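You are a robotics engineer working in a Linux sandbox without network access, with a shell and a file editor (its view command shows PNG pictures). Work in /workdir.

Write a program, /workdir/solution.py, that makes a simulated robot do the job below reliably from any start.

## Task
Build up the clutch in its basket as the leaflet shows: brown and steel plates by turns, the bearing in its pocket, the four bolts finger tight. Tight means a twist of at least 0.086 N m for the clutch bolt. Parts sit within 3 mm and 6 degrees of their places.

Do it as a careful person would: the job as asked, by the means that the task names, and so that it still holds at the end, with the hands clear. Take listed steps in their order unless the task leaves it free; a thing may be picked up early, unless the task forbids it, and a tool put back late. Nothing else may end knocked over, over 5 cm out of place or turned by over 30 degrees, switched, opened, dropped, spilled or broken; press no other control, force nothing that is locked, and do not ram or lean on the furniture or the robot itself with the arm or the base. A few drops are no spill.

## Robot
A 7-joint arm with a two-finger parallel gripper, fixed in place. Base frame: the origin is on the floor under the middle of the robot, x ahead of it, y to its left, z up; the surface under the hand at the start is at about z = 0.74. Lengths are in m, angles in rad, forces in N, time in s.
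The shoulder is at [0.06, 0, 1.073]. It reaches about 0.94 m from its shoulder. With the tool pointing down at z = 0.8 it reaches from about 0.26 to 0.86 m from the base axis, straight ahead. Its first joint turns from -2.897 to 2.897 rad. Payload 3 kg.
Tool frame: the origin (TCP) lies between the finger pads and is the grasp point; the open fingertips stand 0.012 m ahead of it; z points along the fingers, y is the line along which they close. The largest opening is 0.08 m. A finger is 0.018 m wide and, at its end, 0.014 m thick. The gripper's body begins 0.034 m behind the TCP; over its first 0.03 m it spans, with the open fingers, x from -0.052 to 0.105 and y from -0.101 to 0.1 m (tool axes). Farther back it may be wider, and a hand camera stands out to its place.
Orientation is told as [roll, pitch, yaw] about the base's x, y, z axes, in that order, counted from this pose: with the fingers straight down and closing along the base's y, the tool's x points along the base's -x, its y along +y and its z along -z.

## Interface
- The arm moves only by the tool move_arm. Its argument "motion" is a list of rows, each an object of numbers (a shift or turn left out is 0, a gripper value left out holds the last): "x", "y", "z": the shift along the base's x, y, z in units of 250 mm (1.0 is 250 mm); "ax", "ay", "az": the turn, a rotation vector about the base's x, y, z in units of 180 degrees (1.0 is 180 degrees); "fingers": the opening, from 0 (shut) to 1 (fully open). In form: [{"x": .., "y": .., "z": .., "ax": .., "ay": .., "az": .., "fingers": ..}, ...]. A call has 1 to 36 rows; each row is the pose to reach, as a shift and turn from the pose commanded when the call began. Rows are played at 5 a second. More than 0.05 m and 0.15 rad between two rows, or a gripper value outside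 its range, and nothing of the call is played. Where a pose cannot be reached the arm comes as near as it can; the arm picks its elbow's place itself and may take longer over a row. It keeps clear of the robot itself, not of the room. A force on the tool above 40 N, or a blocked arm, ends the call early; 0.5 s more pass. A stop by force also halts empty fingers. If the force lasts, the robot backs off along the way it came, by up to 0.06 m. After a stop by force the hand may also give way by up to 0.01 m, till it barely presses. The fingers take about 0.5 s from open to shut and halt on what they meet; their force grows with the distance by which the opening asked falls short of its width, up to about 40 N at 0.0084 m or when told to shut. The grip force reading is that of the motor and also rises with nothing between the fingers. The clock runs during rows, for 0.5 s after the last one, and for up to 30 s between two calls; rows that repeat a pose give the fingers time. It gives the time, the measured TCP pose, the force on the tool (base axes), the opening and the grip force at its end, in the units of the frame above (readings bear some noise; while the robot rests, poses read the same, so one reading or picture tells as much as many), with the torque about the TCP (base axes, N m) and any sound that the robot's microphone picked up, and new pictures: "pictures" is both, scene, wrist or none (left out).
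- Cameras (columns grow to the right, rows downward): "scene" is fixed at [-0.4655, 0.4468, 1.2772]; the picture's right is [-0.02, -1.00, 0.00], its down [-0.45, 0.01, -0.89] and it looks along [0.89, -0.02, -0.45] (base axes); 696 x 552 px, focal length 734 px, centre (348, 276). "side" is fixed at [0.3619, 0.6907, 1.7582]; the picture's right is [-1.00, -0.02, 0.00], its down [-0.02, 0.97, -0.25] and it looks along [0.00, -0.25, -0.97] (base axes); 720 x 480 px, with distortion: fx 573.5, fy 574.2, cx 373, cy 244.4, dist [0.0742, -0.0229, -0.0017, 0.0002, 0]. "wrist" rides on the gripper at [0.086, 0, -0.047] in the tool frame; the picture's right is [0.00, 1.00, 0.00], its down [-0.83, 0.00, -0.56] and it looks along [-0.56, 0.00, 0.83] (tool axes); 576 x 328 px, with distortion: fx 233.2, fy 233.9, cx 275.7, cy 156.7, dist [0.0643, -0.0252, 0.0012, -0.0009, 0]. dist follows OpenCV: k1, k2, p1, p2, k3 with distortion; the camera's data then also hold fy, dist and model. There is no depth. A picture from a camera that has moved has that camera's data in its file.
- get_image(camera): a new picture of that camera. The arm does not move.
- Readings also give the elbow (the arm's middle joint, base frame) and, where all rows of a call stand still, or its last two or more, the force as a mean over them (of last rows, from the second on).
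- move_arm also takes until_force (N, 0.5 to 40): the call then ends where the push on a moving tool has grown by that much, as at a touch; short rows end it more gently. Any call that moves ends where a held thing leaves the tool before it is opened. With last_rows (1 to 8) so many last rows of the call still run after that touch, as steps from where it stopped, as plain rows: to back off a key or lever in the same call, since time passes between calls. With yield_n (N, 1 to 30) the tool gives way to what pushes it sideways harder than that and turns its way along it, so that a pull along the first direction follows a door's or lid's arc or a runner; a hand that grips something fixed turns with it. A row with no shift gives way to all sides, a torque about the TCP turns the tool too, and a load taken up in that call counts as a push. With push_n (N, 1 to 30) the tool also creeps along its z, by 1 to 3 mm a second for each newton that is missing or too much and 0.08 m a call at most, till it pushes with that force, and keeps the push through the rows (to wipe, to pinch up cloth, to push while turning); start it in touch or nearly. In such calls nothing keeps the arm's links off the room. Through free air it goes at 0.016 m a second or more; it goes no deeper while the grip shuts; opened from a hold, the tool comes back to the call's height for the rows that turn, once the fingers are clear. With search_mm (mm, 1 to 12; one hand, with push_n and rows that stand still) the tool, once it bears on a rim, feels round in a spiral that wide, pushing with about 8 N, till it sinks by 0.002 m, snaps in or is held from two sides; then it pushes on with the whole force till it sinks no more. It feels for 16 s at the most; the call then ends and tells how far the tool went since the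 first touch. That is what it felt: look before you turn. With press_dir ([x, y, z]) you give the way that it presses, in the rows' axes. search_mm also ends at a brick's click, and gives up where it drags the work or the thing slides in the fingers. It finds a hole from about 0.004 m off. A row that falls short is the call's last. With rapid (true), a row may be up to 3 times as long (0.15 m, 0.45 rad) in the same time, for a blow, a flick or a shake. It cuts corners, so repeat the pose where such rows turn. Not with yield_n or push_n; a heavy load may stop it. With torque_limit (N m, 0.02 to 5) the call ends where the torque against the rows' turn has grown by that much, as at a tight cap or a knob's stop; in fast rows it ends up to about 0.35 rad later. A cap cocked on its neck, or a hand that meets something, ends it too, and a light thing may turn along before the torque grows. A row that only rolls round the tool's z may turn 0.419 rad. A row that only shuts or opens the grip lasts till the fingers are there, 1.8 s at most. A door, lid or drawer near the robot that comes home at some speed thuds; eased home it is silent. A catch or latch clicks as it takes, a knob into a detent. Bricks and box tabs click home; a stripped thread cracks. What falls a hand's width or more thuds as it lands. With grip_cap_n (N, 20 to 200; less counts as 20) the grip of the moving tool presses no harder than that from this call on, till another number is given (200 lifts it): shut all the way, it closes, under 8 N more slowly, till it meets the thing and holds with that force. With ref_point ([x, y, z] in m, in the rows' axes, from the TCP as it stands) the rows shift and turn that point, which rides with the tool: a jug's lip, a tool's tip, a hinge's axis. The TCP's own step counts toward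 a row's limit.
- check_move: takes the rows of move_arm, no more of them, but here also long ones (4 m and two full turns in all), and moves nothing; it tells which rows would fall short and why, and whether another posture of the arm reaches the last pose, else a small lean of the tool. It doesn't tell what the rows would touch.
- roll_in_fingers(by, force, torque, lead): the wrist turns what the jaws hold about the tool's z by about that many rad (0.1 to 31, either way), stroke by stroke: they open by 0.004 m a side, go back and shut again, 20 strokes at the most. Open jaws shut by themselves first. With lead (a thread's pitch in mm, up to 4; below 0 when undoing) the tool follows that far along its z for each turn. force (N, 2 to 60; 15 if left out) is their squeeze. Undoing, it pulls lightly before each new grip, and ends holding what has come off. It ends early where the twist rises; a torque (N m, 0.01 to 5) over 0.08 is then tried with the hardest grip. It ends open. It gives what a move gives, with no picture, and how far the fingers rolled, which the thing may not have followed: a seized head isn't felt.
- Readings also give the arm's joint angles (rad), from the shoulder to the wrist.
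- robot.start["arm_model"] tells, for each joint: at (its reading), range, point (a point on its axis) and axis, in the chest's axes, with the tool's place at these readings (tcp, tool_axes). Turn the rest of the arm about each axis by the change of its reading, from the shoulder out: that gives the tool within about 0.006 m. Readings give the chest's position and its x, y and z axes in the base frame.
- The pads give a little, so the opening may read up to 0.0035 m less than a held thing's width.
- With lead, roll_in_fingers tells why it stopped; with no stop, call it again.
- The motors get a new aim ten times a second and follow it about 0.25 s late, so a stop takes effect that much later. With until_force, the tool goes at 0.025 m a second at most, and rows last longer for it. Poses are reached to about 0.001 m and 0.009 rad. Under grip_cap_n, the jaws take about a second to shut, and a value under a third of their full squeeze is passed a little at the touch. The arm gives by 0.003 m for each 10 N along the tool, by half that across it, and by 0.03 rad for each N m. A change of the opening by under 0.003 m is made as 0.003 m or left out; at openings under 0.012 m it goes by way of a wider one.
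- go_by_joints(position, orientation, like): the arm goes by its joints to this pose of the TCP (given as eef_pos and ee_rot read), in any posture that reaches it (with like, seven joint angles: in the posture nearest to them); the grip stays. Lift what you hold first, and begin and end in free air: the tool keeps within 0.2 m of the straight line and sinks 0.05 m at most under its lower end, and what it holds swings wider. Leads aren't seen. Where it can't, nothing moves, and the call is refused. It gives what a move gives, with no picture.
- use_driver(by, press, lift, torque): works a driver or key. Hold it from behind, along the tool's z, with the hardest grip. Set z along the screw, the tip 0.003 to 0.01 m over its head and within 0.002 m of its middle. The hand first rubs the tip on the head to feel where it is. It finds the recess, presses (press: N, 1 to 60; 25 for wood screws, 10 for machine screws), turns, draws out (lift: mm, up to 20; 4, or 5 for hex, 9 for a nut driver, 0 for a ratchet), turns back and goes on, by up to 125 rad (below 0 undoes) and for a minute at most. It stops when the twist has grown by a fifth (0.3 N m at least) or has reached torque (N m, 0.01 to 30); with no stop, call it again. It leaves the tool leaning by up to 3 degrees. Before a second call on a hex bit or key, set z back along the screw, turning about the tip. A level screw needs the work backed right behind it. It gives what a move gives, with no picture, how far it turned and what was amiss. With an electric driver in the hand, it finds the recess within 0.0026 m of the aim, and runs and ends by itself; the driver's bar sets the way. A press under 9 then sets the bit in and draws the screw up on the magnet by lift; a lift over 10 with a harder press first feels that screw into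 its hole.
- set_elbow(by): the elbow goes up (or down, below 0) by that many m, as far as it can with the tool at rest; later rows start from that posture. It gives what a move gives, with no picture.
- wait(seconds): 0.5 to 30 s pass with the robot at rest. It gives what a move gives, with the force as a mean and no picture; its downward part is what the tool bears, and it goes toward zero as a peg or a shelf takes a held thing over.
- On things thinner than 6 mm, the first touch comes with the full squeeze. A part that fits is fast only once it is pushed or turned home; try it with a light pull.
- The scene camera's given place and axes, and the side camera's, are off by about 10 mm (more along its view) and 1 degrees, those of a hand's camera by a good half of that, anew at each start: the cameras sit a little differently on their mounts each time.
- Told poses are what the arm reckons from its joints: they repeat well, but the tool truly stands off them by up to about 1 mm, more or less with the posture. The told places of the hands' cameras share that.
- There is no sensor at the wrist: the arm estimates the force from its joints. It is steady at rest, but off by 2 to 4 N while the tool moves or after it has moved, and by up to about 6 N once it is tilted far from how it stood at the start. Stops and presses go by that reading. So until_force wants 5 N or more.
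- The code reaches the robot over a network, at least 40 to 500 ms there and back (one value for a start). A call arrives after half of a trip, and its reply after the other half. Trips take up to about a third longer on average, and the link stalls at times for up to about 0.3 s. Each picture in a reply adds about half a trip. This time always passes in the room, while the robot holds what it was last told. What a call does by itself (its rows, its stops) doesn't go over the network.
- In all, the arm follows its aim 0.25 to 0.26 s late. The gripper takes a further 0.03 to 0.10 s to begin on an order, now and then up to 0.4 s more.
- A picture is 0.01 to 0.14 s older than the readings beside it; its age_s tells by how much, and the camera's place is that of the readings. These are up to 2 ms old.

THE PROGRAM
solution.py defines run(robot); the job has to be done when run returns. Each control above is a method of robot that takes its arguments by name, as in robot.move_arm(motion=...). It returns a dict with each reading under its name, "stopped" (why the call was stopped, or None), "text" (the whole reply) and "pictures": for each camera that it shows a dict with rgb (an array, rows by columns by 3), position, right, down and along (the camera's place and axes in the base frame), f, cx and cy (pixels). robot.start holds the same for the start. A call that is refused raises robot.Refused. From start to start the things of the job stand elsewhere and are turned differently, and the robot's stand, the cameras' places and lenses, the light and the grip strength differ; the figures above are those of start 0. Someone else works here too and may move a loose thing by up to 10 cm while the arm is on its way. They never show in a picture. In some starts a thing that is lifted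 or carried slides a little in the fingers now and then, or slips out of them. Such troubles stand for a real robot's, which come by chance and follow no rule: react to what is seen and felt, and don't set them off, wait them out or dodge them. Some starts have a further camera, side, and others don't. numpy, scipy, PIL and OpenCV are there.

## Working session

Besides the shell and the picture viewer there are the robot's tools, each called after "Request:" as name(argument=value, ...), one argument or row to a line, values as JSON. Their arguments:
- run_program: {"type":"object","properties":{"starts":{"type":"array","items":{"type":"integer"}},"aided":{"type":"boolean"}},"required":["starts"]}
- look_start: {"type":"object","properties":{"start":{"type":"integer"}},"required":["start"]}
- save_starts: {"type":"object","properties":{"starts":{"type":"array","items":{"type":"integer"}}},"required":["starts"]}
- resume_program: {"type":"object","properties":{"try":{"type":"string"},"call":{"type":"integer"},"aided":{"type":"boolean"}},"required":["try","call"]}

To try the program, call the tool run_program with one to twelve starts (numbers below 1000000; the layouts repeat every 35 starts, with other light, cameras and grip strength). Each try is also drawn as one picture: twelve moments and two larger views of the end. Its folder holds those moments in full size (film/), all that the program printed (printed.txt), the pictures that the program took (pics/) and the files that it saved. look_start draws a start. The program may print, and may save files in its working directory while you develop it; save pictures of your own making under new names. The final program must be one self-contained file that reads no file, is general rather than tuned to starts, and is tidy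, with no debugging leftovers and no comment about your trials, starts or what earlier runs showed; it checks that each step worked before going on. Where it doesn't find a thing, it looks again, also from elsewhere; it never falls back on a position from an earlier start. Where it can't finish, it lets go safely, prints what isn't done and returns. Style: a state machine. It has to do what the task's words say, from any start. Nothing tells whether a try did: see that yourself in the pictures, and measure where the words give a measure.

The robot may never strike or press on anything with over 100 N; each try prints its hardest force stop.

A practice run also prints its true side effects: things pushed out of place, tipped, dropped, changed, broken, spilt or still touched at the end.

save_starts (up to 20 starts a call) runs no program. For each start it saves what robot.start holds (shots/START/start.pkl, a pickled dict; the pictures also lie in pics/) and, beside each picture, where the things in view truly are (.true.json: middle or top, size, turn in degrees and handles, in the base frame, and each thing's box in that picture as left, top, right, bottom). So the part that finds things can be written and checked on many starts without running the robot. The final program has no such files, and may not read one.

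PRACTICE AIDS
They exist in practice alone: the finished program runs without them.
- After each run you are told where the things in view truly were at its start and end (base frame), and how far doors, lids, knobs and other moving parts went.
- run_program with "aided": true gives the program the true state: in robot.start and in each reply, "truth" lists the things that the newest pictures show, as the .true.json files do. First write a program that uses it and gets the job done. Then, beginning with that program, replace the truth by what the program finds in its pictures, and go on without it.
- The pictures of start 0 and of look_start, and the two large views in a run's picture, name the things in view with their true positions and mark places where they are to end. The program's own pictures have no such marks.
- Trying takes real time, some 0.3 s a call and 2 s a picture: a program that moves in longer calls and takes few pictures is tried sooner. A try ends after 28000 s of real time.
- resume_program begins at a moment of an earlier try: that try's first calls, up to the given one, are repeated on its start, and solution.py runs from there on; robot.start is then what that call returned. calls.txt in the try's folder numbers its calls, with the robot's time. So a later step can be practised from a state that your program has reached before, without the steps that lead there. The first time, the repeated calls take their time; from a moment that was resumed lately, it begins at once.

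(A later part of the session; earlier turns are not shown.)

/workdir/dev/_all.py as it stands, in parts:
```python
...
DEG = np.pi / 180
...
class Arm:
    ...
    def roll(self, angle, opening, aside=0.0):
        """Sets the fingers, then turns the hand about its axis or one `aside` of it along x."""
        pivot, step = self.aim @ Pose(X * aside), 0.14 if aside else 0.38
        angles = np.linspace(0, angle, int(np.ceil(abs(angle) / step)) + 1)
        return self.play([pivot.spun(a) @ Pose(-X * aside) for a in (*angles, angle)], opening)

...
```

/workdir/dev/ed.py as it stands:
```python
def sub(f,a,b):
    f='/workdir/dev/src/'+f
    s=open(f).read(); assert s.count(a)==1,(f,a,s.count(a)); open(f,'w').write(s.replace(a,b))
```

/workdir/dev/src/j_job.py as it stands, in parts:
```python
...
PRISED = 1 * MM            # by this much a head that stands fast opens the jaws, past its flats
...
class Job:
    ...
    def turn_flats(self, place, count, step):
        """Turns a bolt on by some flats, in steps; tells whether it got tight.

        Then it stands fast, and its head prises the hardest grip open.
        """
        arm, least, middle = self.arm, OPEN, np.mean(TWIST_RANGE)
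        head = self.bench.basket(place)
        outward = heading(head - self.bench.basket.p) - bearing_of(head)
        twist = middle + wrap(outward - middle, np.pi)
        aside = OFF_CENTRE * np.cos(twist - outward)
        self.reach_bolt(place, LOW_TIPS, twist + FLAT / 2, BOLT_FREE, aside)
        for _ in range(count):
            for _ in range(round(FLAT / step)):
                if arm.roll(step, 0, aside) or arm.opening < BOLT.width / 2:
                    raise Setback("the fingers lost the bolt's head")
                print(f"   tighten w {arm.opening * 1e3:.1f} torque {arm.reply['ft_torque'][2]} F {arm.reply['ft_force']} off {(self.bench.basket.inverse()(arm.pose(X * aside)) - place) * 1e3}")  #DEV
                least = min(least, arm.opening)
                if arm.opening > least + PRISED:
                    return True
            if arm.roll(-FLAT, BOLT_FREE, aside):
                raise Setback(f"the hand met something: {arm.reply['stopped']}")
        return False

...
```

```bash
cd /workdir/dev; sed -n 1,378p src/j_job.py
```

```text
# ----------------------------------------------------------------- the job

BENCH_HEIGHT = 0.74
FAR_OFF = 0.78             # from the shoulder; beyond this the hand has to lean
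HOVER = 92 * MM            # a part waits with its foot this high over the basket
ON_BAND = 59 * MM          # an opening at which both fingertips stand on a plate in the basket
BOLT_FREE = 19 * MM        # an opening that turns freely around a bolt's head
PITCH, THREAD = 1 * MM, 6 * MM
HIGH_TIPS = 88 * MM        # fingertips at this height sweep over the bearing,
LAST_THREAD = 1.5 * MM     # and can screw a bolt in till so much is left
LOW_TIPS = 85 * MM         # from there on they stay beside the bearing:
OFF_CENTRE = 4.5 * MM      # they hold the head so far from their middle,
FLAT = 60 * DEG            # and turn it by one of its flats at a time
PRISED = 1 * MM            # by this much a head that stands fast opens the jaws, past its flats
MAX_SETBACKS = 12          # for one part


class Job:
    """The state machine.  Each state is a method that returns the next state, or None."""

    def __init__(self, robot):
        self.arm = Arm(robot)
        self.troubles = Setback, robot.Refused, ValueError     # the last from a fit that fails
        self.bench = self.pilot = None
        self.todo, self.loose = list(SEATS), []    # seats to fill, bolts to tighten
        self.sightings = {}                        # of parts on the bench, by kind
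        self.part = self.views = self.rack = self.grasp = self.seat = self.release = None
        self.proud = 0.0                           # how far a bolt has yet to go in
        self.astray = False                        # whether a part may have fallen on the basket
        self.setbacks, self.avoid = 0, []

    def run(self):
        state = self.find_basket
        while state is not None:
            print(f"{state.__name__} t {self.arm.reply['t']:.0f}")  #DEV
            try:
                state = state()
            except self.troubles as setback:
                print(f"Setback: {setback}")
                if isinstance(setback, ValueError): import traceback; print(traceback.format_exc())  #DEV
                self.setbacks += 1
                state = self.recover if self.setbacks <= MAX_SETBACKS else self.give_up

    @property
    def kind(self):
        return self.todo[0].kind if self.todo else BOLT

    @property
    def seats(self):
        """Where the next part may go."""
        if self.kind is SPRING:
            return sorted((s for s in self.todo if s.kind is SPRING), key=lambda s: -s.place[1])
        return [self.todo[0], BORE] if self.kind is BOLT else self.todo[:1]

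    @property
    def holding(self):
        return len(self.pilot.load) > 0 and abs(self.arm.opening - self.grasp.shut) > 2 * MM

    @property
    def held(self):
        return self.arm.pose @ self.grasp.hold

    def height_of(self, pose):
        return pose.p[2] - self.bench.height

    # ---- finding

    def find_basket(self):
        for guess in spot_basket(self.arm, BENCH_HEIGHT):
            basket = measure_basket(self.arm, guess)
            if basket is not None:
                self.bench = Bench(basket)
                self.pilot = Pilot(self.arm, self.bench)
                return self.survey
        return self.give_up

    def survey(self):
        self.pilot.survey(self.setbacks > 1, [self.part.p] if self.part else [])
        self.sightings = {}
        return self.choose

    def sighted(self, kind):
        """The parts of a kind that lie on the bench, as far as the last survey tells."""
        if kind not in self.sightings:
            self.sightings[kind] = sight(self.bench, kind, sum(s.kind is kind for s in self.todo))
        return self.sightings[kind]

    def choose(self):
        """Takes the easiest part of the kind that is next, and another one after a setback."""
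        self.pilot.straighten()
        if not self.todo:
            return self.tighten
        parts = self.sighted(self.kind)
        if not parts:
            self.astray = True
            raise Setback(f"no {self.kind.name} is in sight")
        self.part, self.seat = parts.pop(self.setbacks % len(parts)), None
        return self.examine

    def examine(self):
        """Measures the part from close by."""
        self.views = [self.pilot.look(self.part.p, 0.15, steep=True)]
        for _ in range(2 if self.kind is BOLT else 1):
            self.views.append(self.pilot.look(self.part.p, others=self.views))
        fit = measure(self.bench, self.views, self.kind, self.part.p)
        if fit is None:
            raise Setback(f"the {self.kind.name} is not where it was")
        self.part = fit.pose
        return self.plan

    def search_basket(self):
        """Looks from all sides whether the part has fallen on or against the basket."""
        self.astray, self.views = False, []
        for _ in range(5):
            self.views.append(self.pilot.look(self.bench.basket(Z * 0.04), 0.18, self.views))
        fit = find_caught(self.bench, self.views, self.kind) if self.kind.ring else None
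        if fit is not None:
            self.part, self.seat, self.astray = fit.pose, self.todo[0], True
            return self.work_in
        fit = find_stray(self.bench, self.views, self.kind)
        if fit is None:
            return self.survey
        self.part, self.seat = fit.pose, None
        for seat in self.seats:
            offset = self.bench.basket.inverse()(self.part.p) - seat.place
            if self.kind is BOLT and length(offset) < 9 * MM and self.part.tilt < 25 * DEG:
                self.seat = seat
                return self.centre_bolt if seat is BORE else self.verify
        return self.plan

    def plan(self):
        kind, poses = self.kind, [self.part]
        if len(self.avoid) > 2 * MAX_SETBACKS:
            return self.give_up
        if kind is BEARING and self.part.tilt > 60 * DEG:      # either face may come on top
            poses.append(self.part @ kind.turned_over)
        if kind.ring:
            self.rack = find_rack(self.bench, self.views, self.part)
            self.bench.racks += [] if self.rack is None else [self.rack]
        else:
            self.rack = known_rack(self.bench, self.part)
        for self.part in poses:
            self.grasp = plan_grasp(self.bench, self.views, kind, self.part, self.rack, self.seats,
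                                    self.avoid)
            if self.grasp is not None and (self.grasp.final or self.place_to_put()):
                return self.pick
        if kind.ring and apart(self.part.p, SHOULDER) > FAR_OFF:
            return self.pull_nearer
        raise Setback(f"the {kind.name} cannot be reached")

    def place_to_put(self):
        plates = self.sighted(BROWN) + self.sighted(STEEL) if self.kind.ring else []
        return plan_put_down(self.bench, self.kind, self.part, self.grasp, plates)

    # ---- handling

    def pick(self):
        arm, kind, grasp = self.arm, self.kind, self.grasp
        tool = self.part @ grasp.hold.inverse()
        self.avoid.append(tool)
        fingers = tool(finger_points(grasp.room))
        lift = next((lift for lift in np.arange(12, 100) * MM
                     if self.bench.clearance(fingers + Z * lift).min() > 4.5 * MM), 0.1)
        self.pilot.approach(tool, lift, grasp.room)
        fit = fit_shape([self.pilot.snap()], kind.shape, self.part, spread(0.7, 0.3, 0.3, 0.7),
                        (4, 2.5, 1.5), self.bench.built, kind.body_colour)
        print(f"   hover q {fit.quality:.2f} n {fit.count} moved {fit.pose.step_from(self.part) * 1e3}")  #DEV
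        if fit.quality < 0.25 * kind.quality:
            raise Setback(f"the {kind.name} is not under the hand")
        if fit.quality > 0.6 * kind.quality:
            self.part = fit.pose
        arm.settle_at((self.part @ grasp.hold.inverse()).shifted(Z * lift))
        if self.pilot.lower(lift + grasp.press) > 4.5 * MM:
            raise Setback(f"the fingers do not get at the {kind.name}")
        self.close_on(self.part)
        return self.carry if grasp.final else self.put_down

    def close_on(self, part):
        """Grips a part, which the fingers centre between them, and lifts it."""
        arm, kind, grasp = self.arm, self.kind, self.grasp
        hold = arm.pose.inverse() @ part
        arm.set_fingers(grasp.shut)
        if abs(arm.opening - grasp.shut) < 2 * MM:
            raise Setback(f"the fingers missed the {kind.name}")
        if grasp.final and abs(arm.opening - grasp.width) > 4 * MM:
            raise Setback(f"the fingers did not get a proper hold of the {kind.name}")
        self.note_hold(Pose([hold.p[0], grasp.hold.p[1], hold.p[2]], hold.R))
        self.astray = True
        outward = (part.p - self.bench.basket.p) * [1, 1, 0]
        under_lifter = length(outward) < 0.045 and self.height_of(part) < POST_TOP
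        if kind.radius < 20 * MM and under_lifter:
            arm.move(arm.aim.shifted(unit(outward) * 8 * MM + Z * 3 * MM))
        self.pilot.rise(0.025)
        self.require_hold()

    def note_hold(self, hold):
        self.grasp.hold = hold
        self.pilot.load = hold(np.r_[self.kind.shape.points[::5], [-Z * self.kind.foot]])

    def require_hold(self):
        if not self.holding:
            raise Setback(f"the {self.kind.name} has slipped out of the fingers")

    def let_go(self):
        arm, grasp = self.arm, self.grasp
        if grasp is not None and arm.asked == grasp.shut:
            arm.set_fingers(grasp.room - 2 * MM if grasp.shut else max(arm.opening + 7 * MM, 0.02))
        self.pilot.load = NO_POINTS
        self.pilot.withdraw()

    def pull_nearer(self):
        """Draws a plate that lies too far off for a firm grasp along the racks, or askew."""
        arm, askew = self.arm, (0, 30, -30)[len(self.avoid) % 3] * DEG
        way = -0.06 * level(self.bench.basket.yaw + askew)
        hook = plan_pull(self.bench, self.views, self.kind, self.part, self.rack, way)
        self.avoid.append(self.part)
        if hook is None:
            raise Setback(f"the {self.kind.name} cannot be reached")
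        self.pilot.approach(hook, 0.03, 0)
        self.pilot.lower(0.031)
        arm.move(arm.aim.shifted(way), 4 * MM, until_force=1.5 * TOUCH)
        arm.move(arm.aim.shifted(-unit(way) * 10 * MM + Z * MM))
        self.part = self.part.shifted(arm.pose.p - hook.p)
        self.pilot.withdraw()
        return self.examine

    def put_down(self):
        """Moves the part to where it can be taken anew, in the way that it has to go in."""
        place, self.seat = self.place_to_put() or self.part, None
        self.pilot.approach(place @ self.grasp.hold.inverse(), 0.03)
        self.require_hold()
        self.pilot.lower(0.028 if self.kind.ring else 0.03)
        if self.kind is LIFTER and 20 * DEG < place.tilt < MOST_TILT:
            self.arm.set_fingers(OPEN)      # lets it tip over freely
        self.let_go()
        self.part = place
        return self.examine

    def setting_in(self):
        """The hand that lets the part go in its seat, and how far above that it waits first."""
        drop = np.round(HOVER + self.kind.foot - self.height_of(self.release), 3)
        return self.release @ self.grasp.hold.inverse(), drop

    def carry(self, seats=None):
        opening = self.arm.opening + (0 if self.kind.ring else 7 * MM)
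        for margin in (MM, 0):
            _, self.seat, self.release = plan_release(self.bench, seats or self.seats,
                                                      self.grasp.hold, opening, margin)
            if self.seat is not None:
                break
        if self.seat is None:
            raise Setback(f"the {self.kind.name} cannot be set in as it is held")
        print(f"   release at {self.bench.basket.inverse()(self.release.p) * 1e3}, twist {twist_of(self.release @ self.grasp.hold.inverse()) / DEG:.0f} lean {angle_between((self.release @ self.grasp.hold.inverse()).axis, -Z) / DEG:.0f} w {self.arm.opening * 1e3:.1f}")  #DEV
        self.pilot.approach(*self.setting_in())
        return self.check_hold

    def carry_to_bore(self):
        return self.carry([BORE])

    def check_hold(self):
        """Measures how the part sits in the fingers, in case it has slid."""
        self.require_hold()
        kind, before = self.kind, self.grasp.hold
        if kind is BOLT:          # too dark against the fingers: its way in has to tell
            return self.set_in
        fit = measure_hold(self.arm.view(in_hand=True), kind, before)
        slide = length(fit.pose(-Z * kind.foot) - before(-Z * kind.foot))
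        print(f"   in hand q {fit.quality:.2f} n {fit.count} moved {fit.pose.step_from(before) * 1e3} slide {slide * 1e3:.1f}")  #DEV
        if fit.quality < 0.6 * kind.quality:
            raise Setback(f"the {kind.name} sits askew in the fingers")
        if kind.radius > 20 * MM or slide > 1.3 * MM:
            self.note_hold(fit.pose)
            if slide > 3 * MM or angle_between(before.axis, fit.pose.axis) > 5 * DEG:
                self.setbacks += 1
                print(f"The {kind.name} has slid in the fingers.")
                return self.carry if self.setbacks <= MAX_SETBACKS else self.give_up
        return self.set_in

    def set_in(self):
        """Lowers the part till the basket guides it, feeling for the way if it catches."""
        arm = self.arm
        hand, drop = self.setting_in()
        arm.settle_at(hand.shifted(Z * drop))
        print(f"   off by {arm.pose.step_from(hand.shifted(Z * drop)) * 1e3}")  #DEV
        self.pilot.lower(drop)
        print(f"   part at {self.bench.basket.inverse()(self.held.p) * 1e3}")  #DEV
        if self.holding and self.height_of(self.held) > self.seat.guided:
            arm.feel_for_hole()
            print(f"   searched, part at {self.bench.basket.inverse()(self.held.p) * 1e3}")  #DEV
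        if self.holding and self.height_of(self.held) > self.seat.guided:
            raise Setback(f"the {self.kind.name} does not go in")
        self.let_go()
        if self.seat is BORE:
            return self.centre_bolt
        self.proud = THREAD
        return self.run_down if self.kind is BOLT else self.verify

    def work_in(self):
        """Presses on a plate that has caught, and turns it till it drops between the teeth."""
        arm, sweep = self.arm, 48 * DEG
        yaw = self.bench.basket.yaw + 90 * DEG * (self.setbacks % 2) + sweep / 2
        hand = Pose(self.bench.basket(Z * (self.height_of(self.part) + FINGERTIP)), hand_turn(yaw))
        self.pilot.approach(hand, 0.04, ON_BAND)
        arm.settle_at(hand.shifted(Z * 0.04))
        if self.pilot.lower(0.037) > 2 * MM:
            raise Setback(f"the fingers do not get at the {self.kind.name}")
        self.pilot.lower(0.008, MM)
        pressing = arm.aim.shifted(-Z * MM)
        arm.play([pressing.spun(angle) for angle in np.linspace(0, sweep, 18)])
        self.pilot.withdraw()
        return self.verify

    def sits_in(self, seat):
        """Whether a part sits in its place; looks from other sides if it does not seem so."""
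        views = []
        for _ in range(3):
            views.append(self.pilot.look(self.bench.basket(seat.place), 0.13, others=views))
            self.proud = height_over_seat(self.bench, views, seat)
            if self.proud is not None and abs(self.proud) < (1.6 if seat.kind.ring else 2.5) * MM:
                return True
        return False

    def verify(self):
        kind = self.kind
        if self.sits_in(self.seat):
            if kind is BOLT:
                self.loose.append(self.seat)
            self.todo.remove(self.seat)
            self.bench.note_missing(self.todo)
            self.seat, self.setbacks, self.avoid, self.astray = None, 0, [], False
            return self.check_bearing if kind is BOLT else self.choose
        if kind is BOLT and self.proud is not None and self.setbacks < MAX_SETBACKS:
            self.setbacks += 2
            return self.run_down
        self.seat = None
        raise Setback(f"the {kind.name} does not sit in its place")

    # ---- bolts

    def reach_bolt(self, place, tips, twist, opening, aside=0.0):
        """Brings the open fingers down around a bolt's head, with their tips to a height."""
        point = self.bench.basket([*place[:2], tips + FINGERTIP])
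        hand = Pose(point, hand_turn(bearing_of(point) + twist)) @ Pose(-X * aside)
        self.pilot.approach(hand, 0.014, opening)
        self.arm.settle_at(hand.shifted(Z * 0.014))
        if self.pilot.lower(0.014) > 2.5 * MM:
            raise Setback("the fingers do not get around the bolt")
        self.arm.settle_at(hand)

    def centre_bolt(self):
        """Centres the bolt that stands in the bearing by two crossed grips, and lifts it."""
        arm = self.arm
        self.reach_bolt(BORE.place, BEARING_TOP + BOLT.tips, -45 * DEG, BOLT.room)
        arm.set_fingers(0)
        centre = [*arm.pose.p[:2], self.bench.height + BEARING_TOP]
        arm.roll(-90 * DEG, BOLT.room)
        self.part = flat_pose(centre, arm.pose.yaw)
        self.grasp = Grasp(Pose(), BOLT.room, BOLT.width, 0, True)
        self.close_on(self.part)
        return self.carry

    def run_down(self):
        """Screws the bolt in to just short of its seat: by half turns, then flat by flat."""
        arm, place = self.arm, self.seat.place
        self.reach_bolt(place, HIGH_TIPS, np.mean(TWIST_RANGE) + np.pi / 2, BOLT_FREE)
        for _ in range(round(2 * (self.proud - LAST_THREAD) / PITCH)):
            stopped = arm.roll(np.pi, 0)
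            print(f"   stroke w {arm.opening * 1e3:.1f} F {arm.reply['ft_force']} off {self.bench.basket.inverse()(arm.pose.p) * 1e3} q {arm.reply['joint angles']}")  #DEV
            if stopped or arm.opening < BOLT.width / 2 or arm.roll(-np.pi, BOLT_FREE):
                break
        self.let_go()
        self.turn_flats(place, 6, FLAT)
        self.let_go()
        return self.verify

    def turn_flats(self, place, count, step):
```

```bash
cd /workdir/dev; cat src/f_arm.py; cat torque4.py; cat build.py; cat log.py
```

```text
# ------------------------------------------------------------------ moving

SHOULDER = np.array([0.06, 0.0, 1.073])
UPPER_ARM, FOREARM, FOREARM_SET, ARM_REACH = 0.327, 0.393, 12 * DEG, 0.712
WRIST_BEHIND, WRIST_ASIDE = 0.207, 0.088
TWIST_RANGE = -108 * DEG, 198 * DEG     # of the hand's yaw against the arm's heading
MAX_ROWS = 36
OPEN = 0.08
TOUCH = 8.0                             # N


class Setback(Exception):
    """A step did not work; the state machine decides how to go on."""


def box_points(*spans, gap=12 * MM):
    axes = [np.linspace(a, b, int(np.ceil(abs(b - a) / gap)) + 1) for a, b in spans]
    return np.array(list(itertools.product(*axes)))


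HAND_BODY = np.vstack([
    box_points((-0.022, 0.022), (-0.102, 0.102), (-0.035, -0.035)),
    box_points((-0.03, 0.03), (-0.104, 0.104), (-0.07, -0.12), gap=0.03),
    box_points((-0.052, -0.052), (-0.02, 0.02), (-0.052, -0.09), gap=0.02),
    box_points((0.098, 0.098), (-0.017, 0.017), (-0.046, -0.046)),
    box_points((0.078, 0.115), (-0.017, 0.017), (-0.062, -0.085), gap=0.02),
    *(arc(0.055, Z * z, count=12)[:, 0] for z in (-0.13, -0.18, -0.23, -0.28))])
FOREARM_MIDDLES = np.array([[0, 0], [0, 0.13], [-0.1, 0.09], [-0.2, 0]])   # it bulges to the left
FOREARM_UNDERSIDE = box_points((-0.04, 0.04), (-0.04, 0.04), (-0.05, -0.05), gap=0.04)


def finger_points(opening):
    points = []
    for side in (-1, 1):
        sections = finger_sections(opening, side)
        shares = np.linspace(0, 1, 4)
        weights = np.array([np.kron([1 - u, u], [1 - v, v]) for u in shares for v in shares])
        for a, b in zip(sections, sections[1:]):
            points += [weights @ (a + share * (b - a)) for share in (0, 0.33, 0.67)]
    return np.vstack(points)


def bearing_of(point):
    """The heading of the arm when it reaches for a point."""
    return heading(point - SHOULDER)


def twist_of(pose):
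    """The hand's yaw against the arm's heading, counted as the last joint has to turn it."""
    upright = swing(pose.axis, -Z) @ pose.R
    middle = np.mean(TWIST_RANGE)
    return wrap(heading(-upright[:, 0]) - bearing_of(pose.p) - middle) + middle


def wrist_of(pose):
    """The wrist that goes with a pose of the hand, with its x along the forearm."""
    flange = pose.p - WRIST_BEHIND * pose.axis - SHOULDER
    wrist = flange - WRIST_ASIDE * unit(flange - (flange @ pose.axis) * pose.axis)
    span = length(wrist)
    bend = (FOREARM ** 2 + span ** 2 - UPPER_ARM ** 2) / (2 * FOREARM * span)
    dip = FOREARM_SET - np.arcsin(wrist[2] / span) + np.arccos(np.clip(bend, -1, 1))
    return Pose(SHOULDER + wrist, turn(Z * heading(wrist)) @ turn(Y * dip))


def with_forearm(pose, points=HAND_BODY):
    """Points of the hand at a pose, and where the forearm's underside may then be."""
    wrist = wrist_of(pose)
    along = wrist.R[:, 0]
    middles = wrist.p + FOREARM_MIDDLES @ [along, unit(np.cross(along, pose.axis))]
    return np.vstack([pose(points), *(middle + FOREARM_UNDERSIDE for middle in middles)])


def within_reach(pose, spare=0.0):
    """Whether the arm can take a pose; with reach to spare, its wrist is also well bent."""
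    wrist = wrist_of(pose)
    if not (0.22 + 3 * spare < length(wrist.p - SHOULDER) < ARM_REACH - spare
            and TWIST_RANGE[0] < twist_of(pose) < TWIST_RANGE[1]):
        return False
    _, sideways, up = pose.axis @ wrist.R
    if spare:
        return np.hypot(sideways, up) > 0.25 and up < 0.3 * abs(sideways)
    return up < 0.3 * abs(sideways) + 0.25


def route(start, goal):
    """Poses on the straight way to a goal, turning the way that the last joint allows."""
    twists = np.array([twist_of(start), twist_of(goal)])
    yaws = twists + np.unwrap([bearing_of(start.p), bearing_of(goal.p)])
    leans = np.array([turn_vector(swing(-Z, pose.axis)) for pose in (start, goal)])
    sweep = np.hypot(yaws[1] - yaws[0], length(leans[1] - leans[0]))
    count = int(np.ceil(max(sweep / 0.13, length(goal.p - start.p) / 0.025, 1)))
    blends = [np.array([1 - k / count, k / count]) for k in range(1, count + 1)]
    return [Pose(w @ [start.p, goal.p], turn(w @ leans) @ hand_turn(w @ yaws)) for w in blends]


def pieces(start, goal, step):
    """Poses on the straight way to a goal, `step` apart at most."""
    whole = goal.step_from(start)
    count = int(np.ceil(max(length(whole[:3]) / step, length(whole[3:]) / 0.13, 1) - 1e-6))
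    return [start.nudged(whole * k / count) for k in range(1, count + 1)]


def rows_through(start, poses):
    """Poses as rows of a call, whose turns go on past half a turn without a jump."""
    rows, turned = [], np.zeros(3)
    for pose in poses:
        shift, short = np.split(pose.step_from(start), 2)
        turned = min(short, short - 2 * np.pi * unit(short), key=lambda way: length(way - turned))
        values = np.r_[shift / 0.25, turned / np.pi].tolist()
        rows.append(dict(zip(("x", "y", "z", "ax", "ay", "az"), values)))
    return rows


class Arm:
    """The robot's controls.  `aim` and `asked` were ordered, `pose` and `opening` are read."""

    def __init__(self, robot):
        self.robot = robot
        self.note(robot.start)
        self.aim, self.asked = self.pose, self.opening
        camera = robot.start["pictures"]["wrist"]
        axes = Rotation.from_matrix(np.transpose([camera[k] for k in ("right", "down", "along")]))
        self.mount = self.pose.inverse() @ Pose(camera["position"], axes.as_matrix())

    def note(self, reply):
        self.reply = reply
        turned = Rotation.from_euler("xyz", reply["ee_rot"]).as_matrix()
        self.pose = Pose(reply["eef_pos"], turned @ hand_turn(0))
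        self.opening = reply["gripper_width"]
        return reply

    def call(self, control, **arguments):
        """Uses a control that leaves the arm where it sees fit."""
        self.note(getattr(self.robot, control)(**arguments))
        self.aim = self.pose
        return self.reply

    def can_follow(self, poses):
        sparse = poses[::-len(poses) // MAX_ROWS][::-1]
        try:
            reply = self.robot.check_move(motion=rows_through(self.aim, sparse))
        except self.robot.Refused:
            return False
        return "would fall short" not in reply

    def play(self, poses, opening=None, **options):
        """Plays poses as rows; tells why it stopped early, if it did."""
        while poses:
            rows = rows_through(self.aim, poses[:MAX_ROWS])
            if opening is not None:
                self.asked = opening
                rows = [dict(row, fingers=float(np.clip(opening / OPEN, 0, 1))) for row in rows]
            self.note(self.robot.move_arm(motion=rows, **options))
            self.aim, poses = poses[len(rows) - 1], poses[len(rows):]
            if self.reply["stopped"]:
                self.aim = self.pose
                return self.reply["stopped"]
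        return None

    def move(self, goal, step=0.04, rest=0, **options):
        return self.play(pieces(self.aim, goal, step) + [goal] * rest, **options)

    def set_fingers(self, opening):
        """Sets the fingers, once more if a stop has halted them."""
        if self.play([self.aim] * 2, opening) and self.play([self.aim] * 2, opening):
            raise Setback(f"the fingers were stopped: {self.reply['stopped']}")

    def roll(self, angle, opening, aside=0.0):
        """Sets the fingers, then turns the hand about its axis or one `aside` of it along x."""
        pivot, step = self.aim @ Pose(X * aside), 0.14 if aside else 0.38
        angles = np.linspace(0, angle, int(np.ceil(abs(angle) / step)) + 1)
        return self.play([pivot.spun(a) @ Pose(-X * aside) for a in (*angles, angle)], opening)

    def settle_at(self, goal):
        """Gets as close to a pose as the motors' steps of 1 mm and half a degree allow."""
        grain = np.repeat([MM, 0.5 * DEG], 3)
        for _ in range(3):
            steps = goal.step_from(self.pose) / grain
            if np.abs(steps).max() < 0.62:
                break
            if self.move(self.aim.nudged(np.round(steps) * grain), rest=3):
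                raise Setback(f"the hand met something: {self.reply['stopped']}")

    def feel_for_hole(self):
        """Presses down lightly and feels round till what is held sinks in."""
        upright = self.aim.R
        if self.play([self.aim] * 3, push_n=8, search_mm=3, press_dir=[0, 0, -1]):
            return
        self.aim = self.pose
        for _ in range(3):          # a search that runs out leaves the arm twisted and pushing
            push = np.multiply(self.reply["ft_force"], [1, 1, 0])
            if length(push) > 4:
                self.move(self.aim.shifted(push * 0.2 * MM), rest=2)
        self.settle_at(Pose(self.pose.p, upright))

    def view(self, in_hand=False):
        """A picture of the hand camera, in the room's axes or in the tool's."""
        picture = self.robot.get_image(camera="wrist")["pictures"]["wrist"]
        return View(picture, Pose() if in_hand else self.pose, self.opening, self.mount)

def run(robot):
    global JOB
    r = robot.wait(seconds=0.5); r['pictures'] = robot.get_image(camera='wrist')['pictures']
    class R:
        start = r
        def __getattr__(self, k): return getattr(robot, k)
    JOB = job = Job(R()); arm = job.arm
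    job.bench = Bench(flat_pose([0.35080288691764255, 0.4817486706929584, 0.7392428450973925], 0.7853517229796984)); job.bench.note_missing([]); job.pilot = Pilot(arm, job.bench)
    for seat in SEATS[-4:-2]:
        place, middle = seat.place, np.mean(TWIST_RANGE)
        head = job.bench.basket(place)
        outward = heading(head - job.bench.basket.p) - bearing_of(head)
        twist = middle + wrap(outward - middle, np.pi)
        aside = OFF_CENTRE * np.cos(twist - outward)
        def yaws():
            t = robot.get_image(camera='wrist')['truth']; t = t if isinstance(t, list) else sum((list(v) for v in t.values()), [])
            return [x['yaw'] for x in t if 'bolt' in x['name'] and apart(np.array(x['centre']), head) < 0.005]
        tight = job.turn_flats(place, 18, 10 * DEG)
        print('YAW first', tight, '%.1f' % (arm.opening * 1e3), yaws())
        for k in range(6):
            arm.roll(-20 * DEG, BOLT_FREE, aside)
            arm.roll(20 * DEG, 0, aside)
            print('YAW again', k, '%.1f' % (arm.opening * 1e3), yaws())
        for k in range(4):
            arm.roll(-15 * DEG, 0, aside); w = arm.opening
            arm.roll(15 * DEG, 0, aside)
            print('YAW shut', k, '%.1f %.1f' % (w * 1e3, arm.opening * 1e3), yaws())
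        arm.set_fingers(BOLT_FREE)
        print('YAW free', yaws())
        job.let_go()
import glob,sys
def source(extra=()):
    return ''.join(open(f).read() for f in sorted(glob.glob('/workdir/dev/src/*.py')))+''.join('\n\n'+open(f).read() for f in extra)
def final():
    return ''.join(l.rstrip()+'\n' for l in source().splitlines() if not l.rstrip().endswith('#DEV'))
if __name__=='__main__':
    text = final() if sys.argv[1:]==['final'] else source(sys.argv[1:])
    compile(text,'solution.py','exec')
    open('/workdir/solution.py','w').write(text)
import pickle, time, traceback
LOG = []; T0 = time.time()
_out = open('log.txt', 'w')
say = print
def print(*a):
    say(*a, file=_out); _out.flush()
    if str(a[0]).startswith(('Setback', 'Not done', 'The ')): say(str(a[0]).split('; the comm')[0][:150], '(t %.0f)' % JOB.arm.reply['t'])
_view, _play = Arm.view, Arm.play
def _logged_view(self, in_hand=False):
    r = self.robot.get_image(camera="wrist")
    picture = r["pictures"]["wrist"]
    jpg = cv2.imencode('.jpg', picture['rgb'], [cv2.IMWRITE_JPEG_QUALITY, 95, cv2.IMWRITE_JPEG_SAMPLING_FACTOR, cv2.IMWRITE_JPEG_SAMPLING_FACTOR_444])[1]
    LOG.append(dict(picture, rgb=None, jpg=jpg, p=self.pose.p, R=self.pose.R, w=self.opening, truth=r.get('truth'), q=self.reply['joint angles'], t=self.reply['t'], mount=(self.mount.p, self.mount.R),
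                    hold=in_hand and (JOB.kind.name, JOB.grasp.hold.p, JOB.grasp.hold.R)))
    print('   [view %d]' % (len(LOG) - 1))
    return View(picture, Pose() if in_hand else self.pose, self.opening, self.mount)
def _logged_play(self, poses, opening=None, **options):
    stop = _play(self, poses, opening, **options)
    r = self.reply
    print('   [t %.1f real %.0f n%d p %s err %s F %s w %.1f g %.0f %s %s]' % (r['t'], time.time() - T0, len(poses), np.round(self.pose.p * 1e3, 1), np.round(self.pose.step_from(poses[-1]) * 1e3, 1), r['ft_force'] + r['ft_torque'][2:], self.opening * 1e3, r['grasp_force'], stop or '', {k: v for k, v in r.items() if k not in KEYS and k != 'mean force'} or ''))
    return stop
KEYS = {'stopped', 'text', 't', 'eef_pos', 'ee_rot', 'ft_force', 'ft_torque', 'gripper_width', 'grasp_force', 'joint angles', 'elbow', 'chest position', 'chest axes', 'pictures', 'truth', "joints allow a turn about the tool's z of", 'arm_model', 'stops so far'}
Arm.view, Arm.play = _logged_view, _logged_play
MIDDLE = {'brown plate': -1.5, 'steel plate': -1, 'pressure plate': 4, 'spring': 0, 'lifter plate': -3, 'bearing': -5, 'bolt': -0.9}
def _truth_of(job):
    truth = LOG[-1]['truth']
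    if not truth: return
    truth = truth if isinstance(truth, list) else sum((list(v) for v in truth.values()), [])
    mid = job.held(Z * MIDDLE[job.kind.name] * MM)
    near = min(truth, key=lambda x: length(np.array(x['centre']) - mid) + (job.kind.name.split()[0].replace('brown', 'friction') not in x['name']))
    d = np.array(near['centre']) - mid
    if length(d) < 0.02: print('   truly', job.kind.name, 'off', job.arm.pose.R.T @ d * 1e3, 'tilt', near.get('tilt', 0), 'thought %.0f' % (job.held.tilt / DEG))
_check_hold = Job.check_hold
def check_hold(self):
    self.arm.view(in_hand=True); _truth_of(self)
    return _check_hold(self)
Job.check_hold = check_hold
np.set_printoptions(suppress=True, linewidth=200, precision=2)
def dump(extra=None):
    pickle.dump(dict(views=LOG, extra=extra), open('log.pkl', 'wb'))
def run(robot):
    global JOB
    JOB = job = Job(robot)
    t0 = time.time()
    try:
        job.run()
    except Exception:
        print(traceback.format_exc()); say(traceback.format_exc()[-600:])
    finally:
        print('real time %.0f' % (time.time() - t0))
        dump(job.bench and (job.bench.basket.p, job.bench.basket.yaw, job.arm.mount.p, job.arm.mount.R))
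```

```bash
cd /workdir; ls runs | tail -8; grep -h "YAW" runs/050*/log.txt | head -60; grep -h "tighten w" runs/050*/log.txt | head -60
```

```text
045_start167
045_start173
046_start140
046_start144
047_start144
048_start144
049_start144
050_start144
YAW first True 12.5 [-18.0]
YAW again 0 12.3 [-20.0]
YAW again 1 12.3 [-20.0]
YAW again 2 12.3 [-21.0]
YAW again 3 12.3 [-22.0]
YAW again 4 12.3 [-22.0]
YAW again 5 12.2 [-23.0]
YAW shut 0 11.1 12.2 [-24.0]
YAW shut 1 11.1 12.1 [-24.0]
YAW shut 2 11.1 12.1 [-25.0]
YAW shut 3 11.1 12.1 [-25.0]
YAW free [-25.0]
YAW first True 12.5 [-79.0]
YAW again 0 12.3 [-79.0]
YAW again 1 12.3 [-79.0]
YAW again 2 12.3 [-79.0]
YAW again 3 12.3 [-80.0]
YAW again 4 12.3 [-80.0]
YAW again 5 12.3 [-80.0]
YAW shut 0 11.3 12.3 [-80.0]
YAW shut 1 11.3 12.3 [-80.0]
YAW shut 2 11.3 12.3 [-81.0]
YAW shut 3 11.2 12.3 [-81.0]
YAW free [-81.0]
   tighten w 11.2 torque 0.08 F [2.4, 1.3, -0.2] off [-0.22 -0.73 18.65]
   tighten w 11.2 torque 0.08 F [2.6, 1.0, 0.6] off [-0.35 -0.75 18.55]
   tighten w 11.2 torque 0.0 F [3.6, -1.1, 0.0] off [-0.4  -0.66 18.45]
   tighten w 11.1 torque 0.04 F [0.6, -0.6, 0.4] off [-0.54 -0.57 18.68]
   tighten w 11.1 torque -0.04 F [-1.0, 0.4, 0.7] off [-0.58 -0.37 18.68]
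   tighten w 11.1 torque 0.18 F [-1.7, -0.2, 0.7] off [-0.5  -0.28 18.77]
   tighten w 11.1 torque 0.01 F [3.1, 1.1, 0.1] off [-0.17 -0.5  18.48]
   tighten w 11.1 torque 0.14 F [2.7, 0.3, -0.8] off [-0.23 -0.46 18.57]
   tighten w 11.1 torque 0.15 F [1.3, -0.3, -2.1] off [-0.38 -0.53 18.68]
   tighten w 11.1 torque 0.02 F [-3.2, -0.9, 0.0] off [-0.48 -0.48 18.58]
   tighten w 11.1 torque 0.1 F [-2.5, -0.2, 0.6] off [-0.64 -0.32 18.88]
   tighten w 11.1 torque 0.08 F [-1.5, -0.7, 0.1] off [-0.7  -0.21 18.57]
   tighten w 11.1 torque 0.1 F [2.5, 0.6, 0.1] off [-0.15 -0.51 18.57]
   tighten w 11.1 torque 0.22 F [0.9, -0.3, 1.1] off [-0.29 -0.67 18.47]
   tighten w 11.2 torque 0.26 F [-0.8, -0.9, 1.5] off [-0.31 -0.46 18.37]
   tighten w 11.2 torque 0.26 F [0.1, -0.9, -1.2] off [-0.46 -0.37 18.26]
   tighten w 11.3 torque 0.12 F [-2.9, -2.5, 1.8] off [-0.51 -0.31 18.3 ]
   tighten w 12.0 torque 0.11 F [-0.5, -0.2, 0.0] off [-0.07 -0.14 18.79]
   tighten w 12.5 torque 0.19 F [1.6, -0.1, -0.1] off [-0.17 -0.36 18.68]
   tighten w 11.4 torque 0.04 F [0.0, 0.1, -0.6] off [-0.17 -0.56 18.44]
   tighten w 11.4 torque 0.12 F [-0.1, -1.3, 1.2] off [-0.35 -0.24 18.54]
   tighten w 11.4 torque 0.07 F [0.1, 0.7, 0.9] off [-0.11 -0.24 18.04]
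   tighten w 11.4 torque 0.03 F [-0.7, 1.2, 0.0] off [-0.44 -0.15 18.24]
   tighten w 11.4 torque -0.06 F [-0.1, 1.4, 0.7] off [-0.41 -0.18 17.94]
   tighten w 11.4 torque 0.02 F [-0.3, 0.2, 0.3] off [-0.42 -0.08 18.14]
   tighten w 11.4 torque 0.03 F [1.0, 0.1, -0.2] off [-0.19 -0.12 18.45]
   tighten w 11.4 torque 0.1 F [0.6, 0.7, 0.3] off [-0.13 -0.18 18.25]
   tighten w 11.4 torque 0.11 F [0.7, -1.3, -0.7] off [-0.12 -0.24 18.15]
   tighten w 11.4 torque 0.04 F [-1.4, -0.5, -0.7] off [-0.3  -0.01 18.05]
   tighten w 11.4 torque -0.01 F [-0.4, 1.0, -0.5] off [-0.14 -0.03 18.05]
   tighten w 11.4 torque 0.11 F [-0.5, 2.3, 1.7] off [-0.49 -0.15 17.97]
   tighten w 11.1 torque -0.1 F [0.7, 0.3, 0.3] off [-0.47 -0.27 18.75]
   tighten w 11.1 torque 0.12 F [1.1, 0.2, 0.4] off [-0.28 -0.31 18.66]
   tighten w 11.1 torque 0.22 F [1.5, -0.1, 0.0] off [-0.17 -0.18 18.66]
   tighten w 11.1 torque 0.13 F [3.3, 0.6, 0.8] off [-0.31  0.01 18.57]
   tighten w 11.2 torque 0.2 F [0.3, 0.9, 0.4] off [-0.21 -0.23 18.66]
   tighten w 11.8 torque 0.06 F [0.6, -0.5, -0.5] off [-0.14  0.07 18.97]
   tighten w 12.5 torque 0.28 F [0.9, 0.1, -0.3] off [-0.19 -0.13 18.65]
```

```bash
cd /workdir/dev; cat ed.py; cp -r src src_050; python3 - <<'E'
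from ed import sub
sub('j_job.py','''        Then it stands fast, and its head prises the hardest grip open.
''','''        Then it stands fast, and its head prises the hardest grip open.  A few more tugs
        take up what it still gives.
''')
sub('j_job.py','''                if arm.opening > least + PRISED:
                    return True
''','''                if arm.opening > least + PRISED:
                    return not any(arm.roll(tug, 0, aside) for tug in (-TUG, TUG) * 5)
''')
sub('j_job.py','''MAX_SETBACKS = 12 ''','''TUG = 15 * DEG
MAX_SETBACKS = 12 ''')
E
sed -n 1,260p src/g_bench.py
```

```text
def sub(f,a,b):
    f='/workdir/dev/src/'+f
    s=open(f).read(); assert s.count(a)==1,(f,a,s.count(a)); open(f,'w').write(s.replace(a,b))


# --------------------------------------------------------------- the bench

BENCH_HALF = 0.3                   # of the area around the basket that holds the parts
CLUTTER = 27 * MM                  # no rack or loose part stands higher
BOLT_RACK_TOP = 15.5 * MM
NO_POINTS = np.zeros((0, 3))
CALIBRATION_VIEWS = [(0.2, 0, 0), (0.15, -90, 0), (0.15, 0, 0), (0.16, 0, -0.3),   # distance,
                     (0.15, 180, 0), (0.15, 90, 0), (0.125, 90, 0.55)]             # twist, lean


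class Bench:
    """What is known of the work place.  Its axes are the basket's, x away from the robot."""

    def __init__(self, basket):
        self.overview, self.views = [], []     # pictures of all of it, and the latest ones
        self.racks = []                        # poses of the racks on which plates were found
        self.front, self.back = -BENCH_HALF, 0.19              # its edge, the leaflet's foot,
        self.right, self.left = -BENCH_HALF, BENCH_HALF        # and the leaflet's sides
        self.basket, self.height = basket, basket.p[2]
        self.covers = self.placed(BASKET.solids)
        self.bulk = self.placed(BASKET_BULK)   # the clutch at its largest
        self.note_missing(SEATS)

    def placed(self, solids):
        return [solid.placed(self.basket) for solid in solids]

    def note_missing(self, seats):
        """Notes the room that the clutch takes up, and its bolts' heads, without these parts."""
        filled = [(seat.kind, solid) for seat in SEATS if seat not in seats for solid in seat.filled]
        self.built = self.placed(BASKET_BULK[:-1] + BASKET_POSTS + [solid for _, solid in filled])
        self.heads = self.placed(solid for kind, solid in filled if kind is BOLT)

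    def from_leaflet(self, x, y, z):
        """How far points are from the leaflet that leans at the back, and from its neighbours."""
        beside = np.minimum(np.maximum(self.right - y, y - self.left), BENCH_HALF - np.abs(y))
        return np.maximum((self.back - x) * np.cos(20 * DEG) + z * np.sin(20 * DEG), beside)

    def holds(self, points):
        """Whether points are over the bench."""
        x, y, _ = np.moveaxis(self.basket.inverse()(points), -1, 0)
        return (x > self.front) & (np.abs(y) < BENCH_HALF) & (self.from_leaflet(x, y, 0) > 0.004)

    def lies_behind(self, points, eye):
        """Whether points are seen against the bench, and not against the floor or the leaflet."""
        rays = points - eye
        return self.holds(eye + rays * (self.height - eye[2]) / rays[..., 2:])

    def distance(self, points, solids=None):
        """How far points are from the basket and from the leaflet."""
        leaflet = self.from_leaflet(*np.moveaxis(self.basket.inverse()(points), -1, 0))
        return np.min([leaflet] + [solid.distance(points) for solid in solids or self.bulk], axis=0)

    def clearance(self, points):
        """How far points are from everything that stands or may stand on the bench."""
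        return np.minimum(self.distance(points), points[..., 2] - self.height - CLUTTER)

    def among_things(self, points):
        """Whether points are where racks and loose parts may be."""
        x, _, z = np.moveaxis(self.basket.inverse()(points), -1, 0)
        return (x > self.front) & (z < CLUTTER)

    def has_room(self, points):
        """Whether points keep off the basket and the leaflet, and off what is beside the bench."""
        _, y, z = np.moveaxis(self.basket.inverse()(points), -1, 0)
        beside = (np.abs(y) > BENCH_HALF + 0.05) & (z < 0.1)
        return self.distance(points).min() > 0.01 and not beside.any()

    def emptiness(self, points, views=None):
        """How surely points lie in free air: a picture shows bench or a low rack behind them."""
        over_racks = points[..., 2] > self.height + BOLT_RACK_TOP + 1.5 * MM
        looks = [view.colours_at(points) for view in views or self.overview + self.views]
        return np.max([seen * np.maximum(colours.green(), colours.wood() * over_racks)
                       for colours, seen in looks], axis=0)

    def find_ends(self):
        """Where the bare bench ends: at its edge in front and at the leaflet behind."""
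        def nearest(marks, ends):
            ends &= np.abs(marks) > 0.1
            return (marks[ends & (marks < 0)].max(initial=-BENCH_HALF),
                    marks[ends & (marks > 0)].min(initial=BENCH_HALF))

        plan = Plan(self.basket, BENCH_HALF + 0.04, BENCH_HALF, 2 * MM)
        x, y, bare = plan.local[:, 0, 0], plan.local[0, :, 1], self.emptiness(plan.points)
        self.front, self.back = nearest(x, bare[:, np.abs(y) < 0.15].mean(axis=1) < 0.25)
        behind = (x > self.back + 0.025) & (x < self.back + 0.05)
        right, left = nearest(y, bare[behind].mean(axis=0) > 0.6)
        self.right, self.left = right - 0.015, left + 0.015


class Pilot:
    """Takes the hand across the bench, clear of everything on it, and looks at things."""

    def __init__(self, arm, bench):
        self.arm, self.bench = arm, bench
        self.load = NO_POINTS     # points of what is held, in tool axes

    def bulk(self, opening):
        return np.vstack([HAND_BODY, finger_points(opening)[::3], self.load])

    def overfly(self, way, points):
        """Raises the poses of a way as far as they need; None if that is not enough."""
        lifts = np.arange(0, 0.13, 0.008)
        heights = []
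        for pose in way:
            raised = with_forearm(pose, points) + lifts[:, None, None] * Z
            clear = self.bench.clearance(raised).min(axis=1) > 0.008
            if not clear.any():
                return None
            heights.append(pose.p[2] + lifts[clear.argmax()])
        rows = np.arange(len(way))
        fall = 0.015 * np.maximum(np.abs(rows - rows[:, None]) - 2, 0)
        heights = np.max(heights - fall, axis=1)
        return [Pose([*pose.p[:2], z], pose.R) for pose, z in zip(way, heights)]

    def path_to(self, goal, opening, drop=0.0):
        """Up, across and down to a goal: straight, or else turning over the bench's middle.

        From the goal, the arm has to be able to go further down by `drop`.
        """
        start, points = self.arm.aim, self.bulk(max(opening, self.arm.opening))
        middle = self.bench.basket([-0.04, self.bench.basket.inverse()(goal.p)[1] / 2, 0.14])
        turning = [Pose(middle, turn(Z * (bearing_of(middle) - bearing_of(end.p)))
                        @ swing(end.axis, -Z) @ end.R) for end in (start, goal)]
        for stops in ([start, goal], [start, *turning, goal]):
            way = [start] + [pose for a, b in zip(stops, stops[1:]) for pose in route(a, b)]
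            way = self.overfly(way, points)
            if way is not None:
                stops = [start, *way, goal]
                step = 0.02 if len(self.load) else 0.04
                path = [pose for a, b in zip(stops, stops[1:]) if length(b.step_from(a)) > 1e-6
                        for pose in pieces(a, b, step)] or [goal]
                if self.arm.can_follow(path + [goal.shifted(-Z * drop)]):
                    return path
        return None

    def follow(self, path, opening):
        if self.arm.play(path + path[-1:] * 3, opening):
            raise Setback(f"the arm was stopped on its way: {self.arm.reply['stopped']}")
        self.arm.aim = self.arm.pose

    def approach(self, goal, drop, opening=None):
        """Goes to `drop` above a pose, with the fingers as given or unchanged."""
        path = self.path_to(goal.shifted(Z * drop), opening or 0, drop)
        if path is None:
            raise Setback("no clear way leads to where the hand has to go")
        self.follow(path, opening)

    def lower(self, drop, step=3 * MM):
        """Goes straight down till it touches something; tells how far short it stopped."""
        goal = self.arm.aim.shifted(-Z * drop)
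        self.arm.move(goal, step, rest=2, until_force=TOUCH)
        return self.arm.pose.p[2] - goal.p[2]

    def rise(self, lift):
        if self.arm.move(self.arm.aim.shifted(Z * lift), 0.01, rest=1):
            raise Setback(f"the hand was stopped on its way up: {self.arm.reply['stopped']}")

    def withdraw(self):
        """Goes straight up till the hand is free to open and to move off."""
        free = self.overfly([self.arm.pose], self.bulk(OPEN))
        self.rise(max(free[0].p[2] - self.arm.pose.p[2], 0.015) if free else 0.1)

    def straighten(self):
        """Brings the arm back to its usual posture if its shoulder has wound itself round."""
        if abs(self.arm.reply["joint angles"][2]) > 1.4:
            middle = bearing_of(self.bench.basket.p)
            high = Pose(SHOULDER + 0.42 * level(middle), hand_turn(middle))
            self.approach(high, 0.0)
            self.arm.call("go_by_joints", position=high.p.tolist(), orientation=[0.0, 0.0, middle],
                          like=[middle, *self.arm.robot.start["joint angles"][1:6], 0.0])

    def viewpoints(self, target, distance, others, steep):
        """Poses that show a target, the best first: near, and unlike the other views."""
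        mount, now, points = self.arm.mount, self.arm.aim, self.bulk(OPEN)
        choices = []
        for twist, lean, far in itertools.product(np.arange(-90, 181, 45) * DEG, (0, 0.3, 0.55),
                                                  (1, 1.25, 1.5)):
            R = hand_turn(bearing_of(target) + twist, lean)
            pose = Pose(target - R @ mount(Z * distance * far), R)
            camera = pose @ mount
            if within_reach(pose, 0.005) \
                    and self.bench.clearance(with_forearm(pose, points)).min() > 0.01:
                likeness = [angle_between(camera.axis, unit(target - v.camera.p)) for v in others]
                hidden = any(s.hides(target[None], camera.p)[0] for s in self.bench.bulk
                             if s.distance(target) > 0)
                cost = (0.15 * abs(twist_of(pose) - twist_of(now)) + 2 * (far - 1) + 3 * hidden
                        + (1.5 * (0.55 - lean) if steep else 0.3 * lean)
                        + 2 * max(0.75 - min(likeness, default=1), 0))
                choices.append((cost, pose))
        return [pose for _, pose in sorted(choices, key=lambda choice: choice[0])]

    def look(self, target, distance=0.14, others=(), steep=False):
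        for pose in self.viewpoints(target, distance, others, steep)[:12]:
            path = self.path_to(pose, OPEN)
            if path is not None:
                self.follow(path, OPEN)
                return self.snap()
        raise Setback("no viewpoint is within reach")

    def snap(self):
        view = self.arm.view()
        self.bench.views = self.bench.views[-7:] + [view]
        return view

    def survey(self, closely, places):
        """Takes pictures of the whole bench and of some places, from other sides than before."""
        rows, distance = ((-0.16, -0.02, 0.12), 0.18) if closely else ((-0.13, 0.09), 0.23)
        across = np.linspace(1, -1, 4) * 0.22 if closely else np.linspace(1, -1, 3) * 0.18
        stations = [(x, y * (-1) ** k, 0) for k, x in enumerate(rows) for y in across]
        self.bench.overview = [self.look(point, distance, self.bench.overview, steep=True)
                               for point in [*self.bench.basket(stations), *places]]
        self.bench.views = []
        self.bench.find_ends()


def spot_basket(arm, height):
    """Yields likely poses of the basket, from the first picture and then from other places."""
    view = View(arm.robot.start["pictures"]["wrist"], arm.pose, arm.opening, arm.mount)
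    first = bearing_of(arm.pose.p)
    for offset, reach in itertools.product((0, 0.4, -0.4, 0.8, -0.8), (0.55, 0.68)):
        score, basket = find_basket(view, height)
        if score > 0.15:
            quarters = np.round((bearing_of(basket.p) - basket.yaw) / (90 * DEG))
            yield basket.spun(quarters * 90 * DEG)
        place = [*SHOULDER[:2], height + 0.3] + reach * level(first + offset)
        goal = Pose(place, hand_turn(first + offset))
        arm.move(Pose([*arm.aim.p[:2], place[2]], arm.aim.R))
        arm.play(route(arm.aim, goal) + [goal] * 3)
        view = arm.view()


def measure_basket(arm, basket):
    """The basket's exact pose, which also calibrates the camera; None if it is not there."""
    told, views, fits = arm.mount, [], []
    for tried, (distance, twist, lean) in enumerate(CALIBRATION_VIEWS):
        if tried - len(views) > 2:
            arm.mount = told
            return None
        R = hand_turn(bearing_of(basket.p) + twist * DEG, lean)
        goal = Pose(basket(Z * 0.035) - R @ arm.mount(Z * distance), R)
        arm.play(route(arm.aim, goal) + [goal] * 3, OPEN)
        view = arm.view()
        depths, reach = ((-12, 0, 12), 36) if len(views) < 3 else ((0,), 12)
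        guesses = [basket.shifted(view.camera.axis * depth * MM) for depth in depths]
        guesses = [slide_onto_edges(view, BASKET, guess, reach) for guess in guesses]
        fit = best_fit([view], BASKET, guesses, spread(6, 6, 1, 2), (7, 5, 3, 2, 1.5))
        if fit.quality > 0.35:
            views, fits = views + [view], fits + [fit]
            arm.mount, basket = solve_mount(views, fits, arm.mount, basket, told)
    return basket
```

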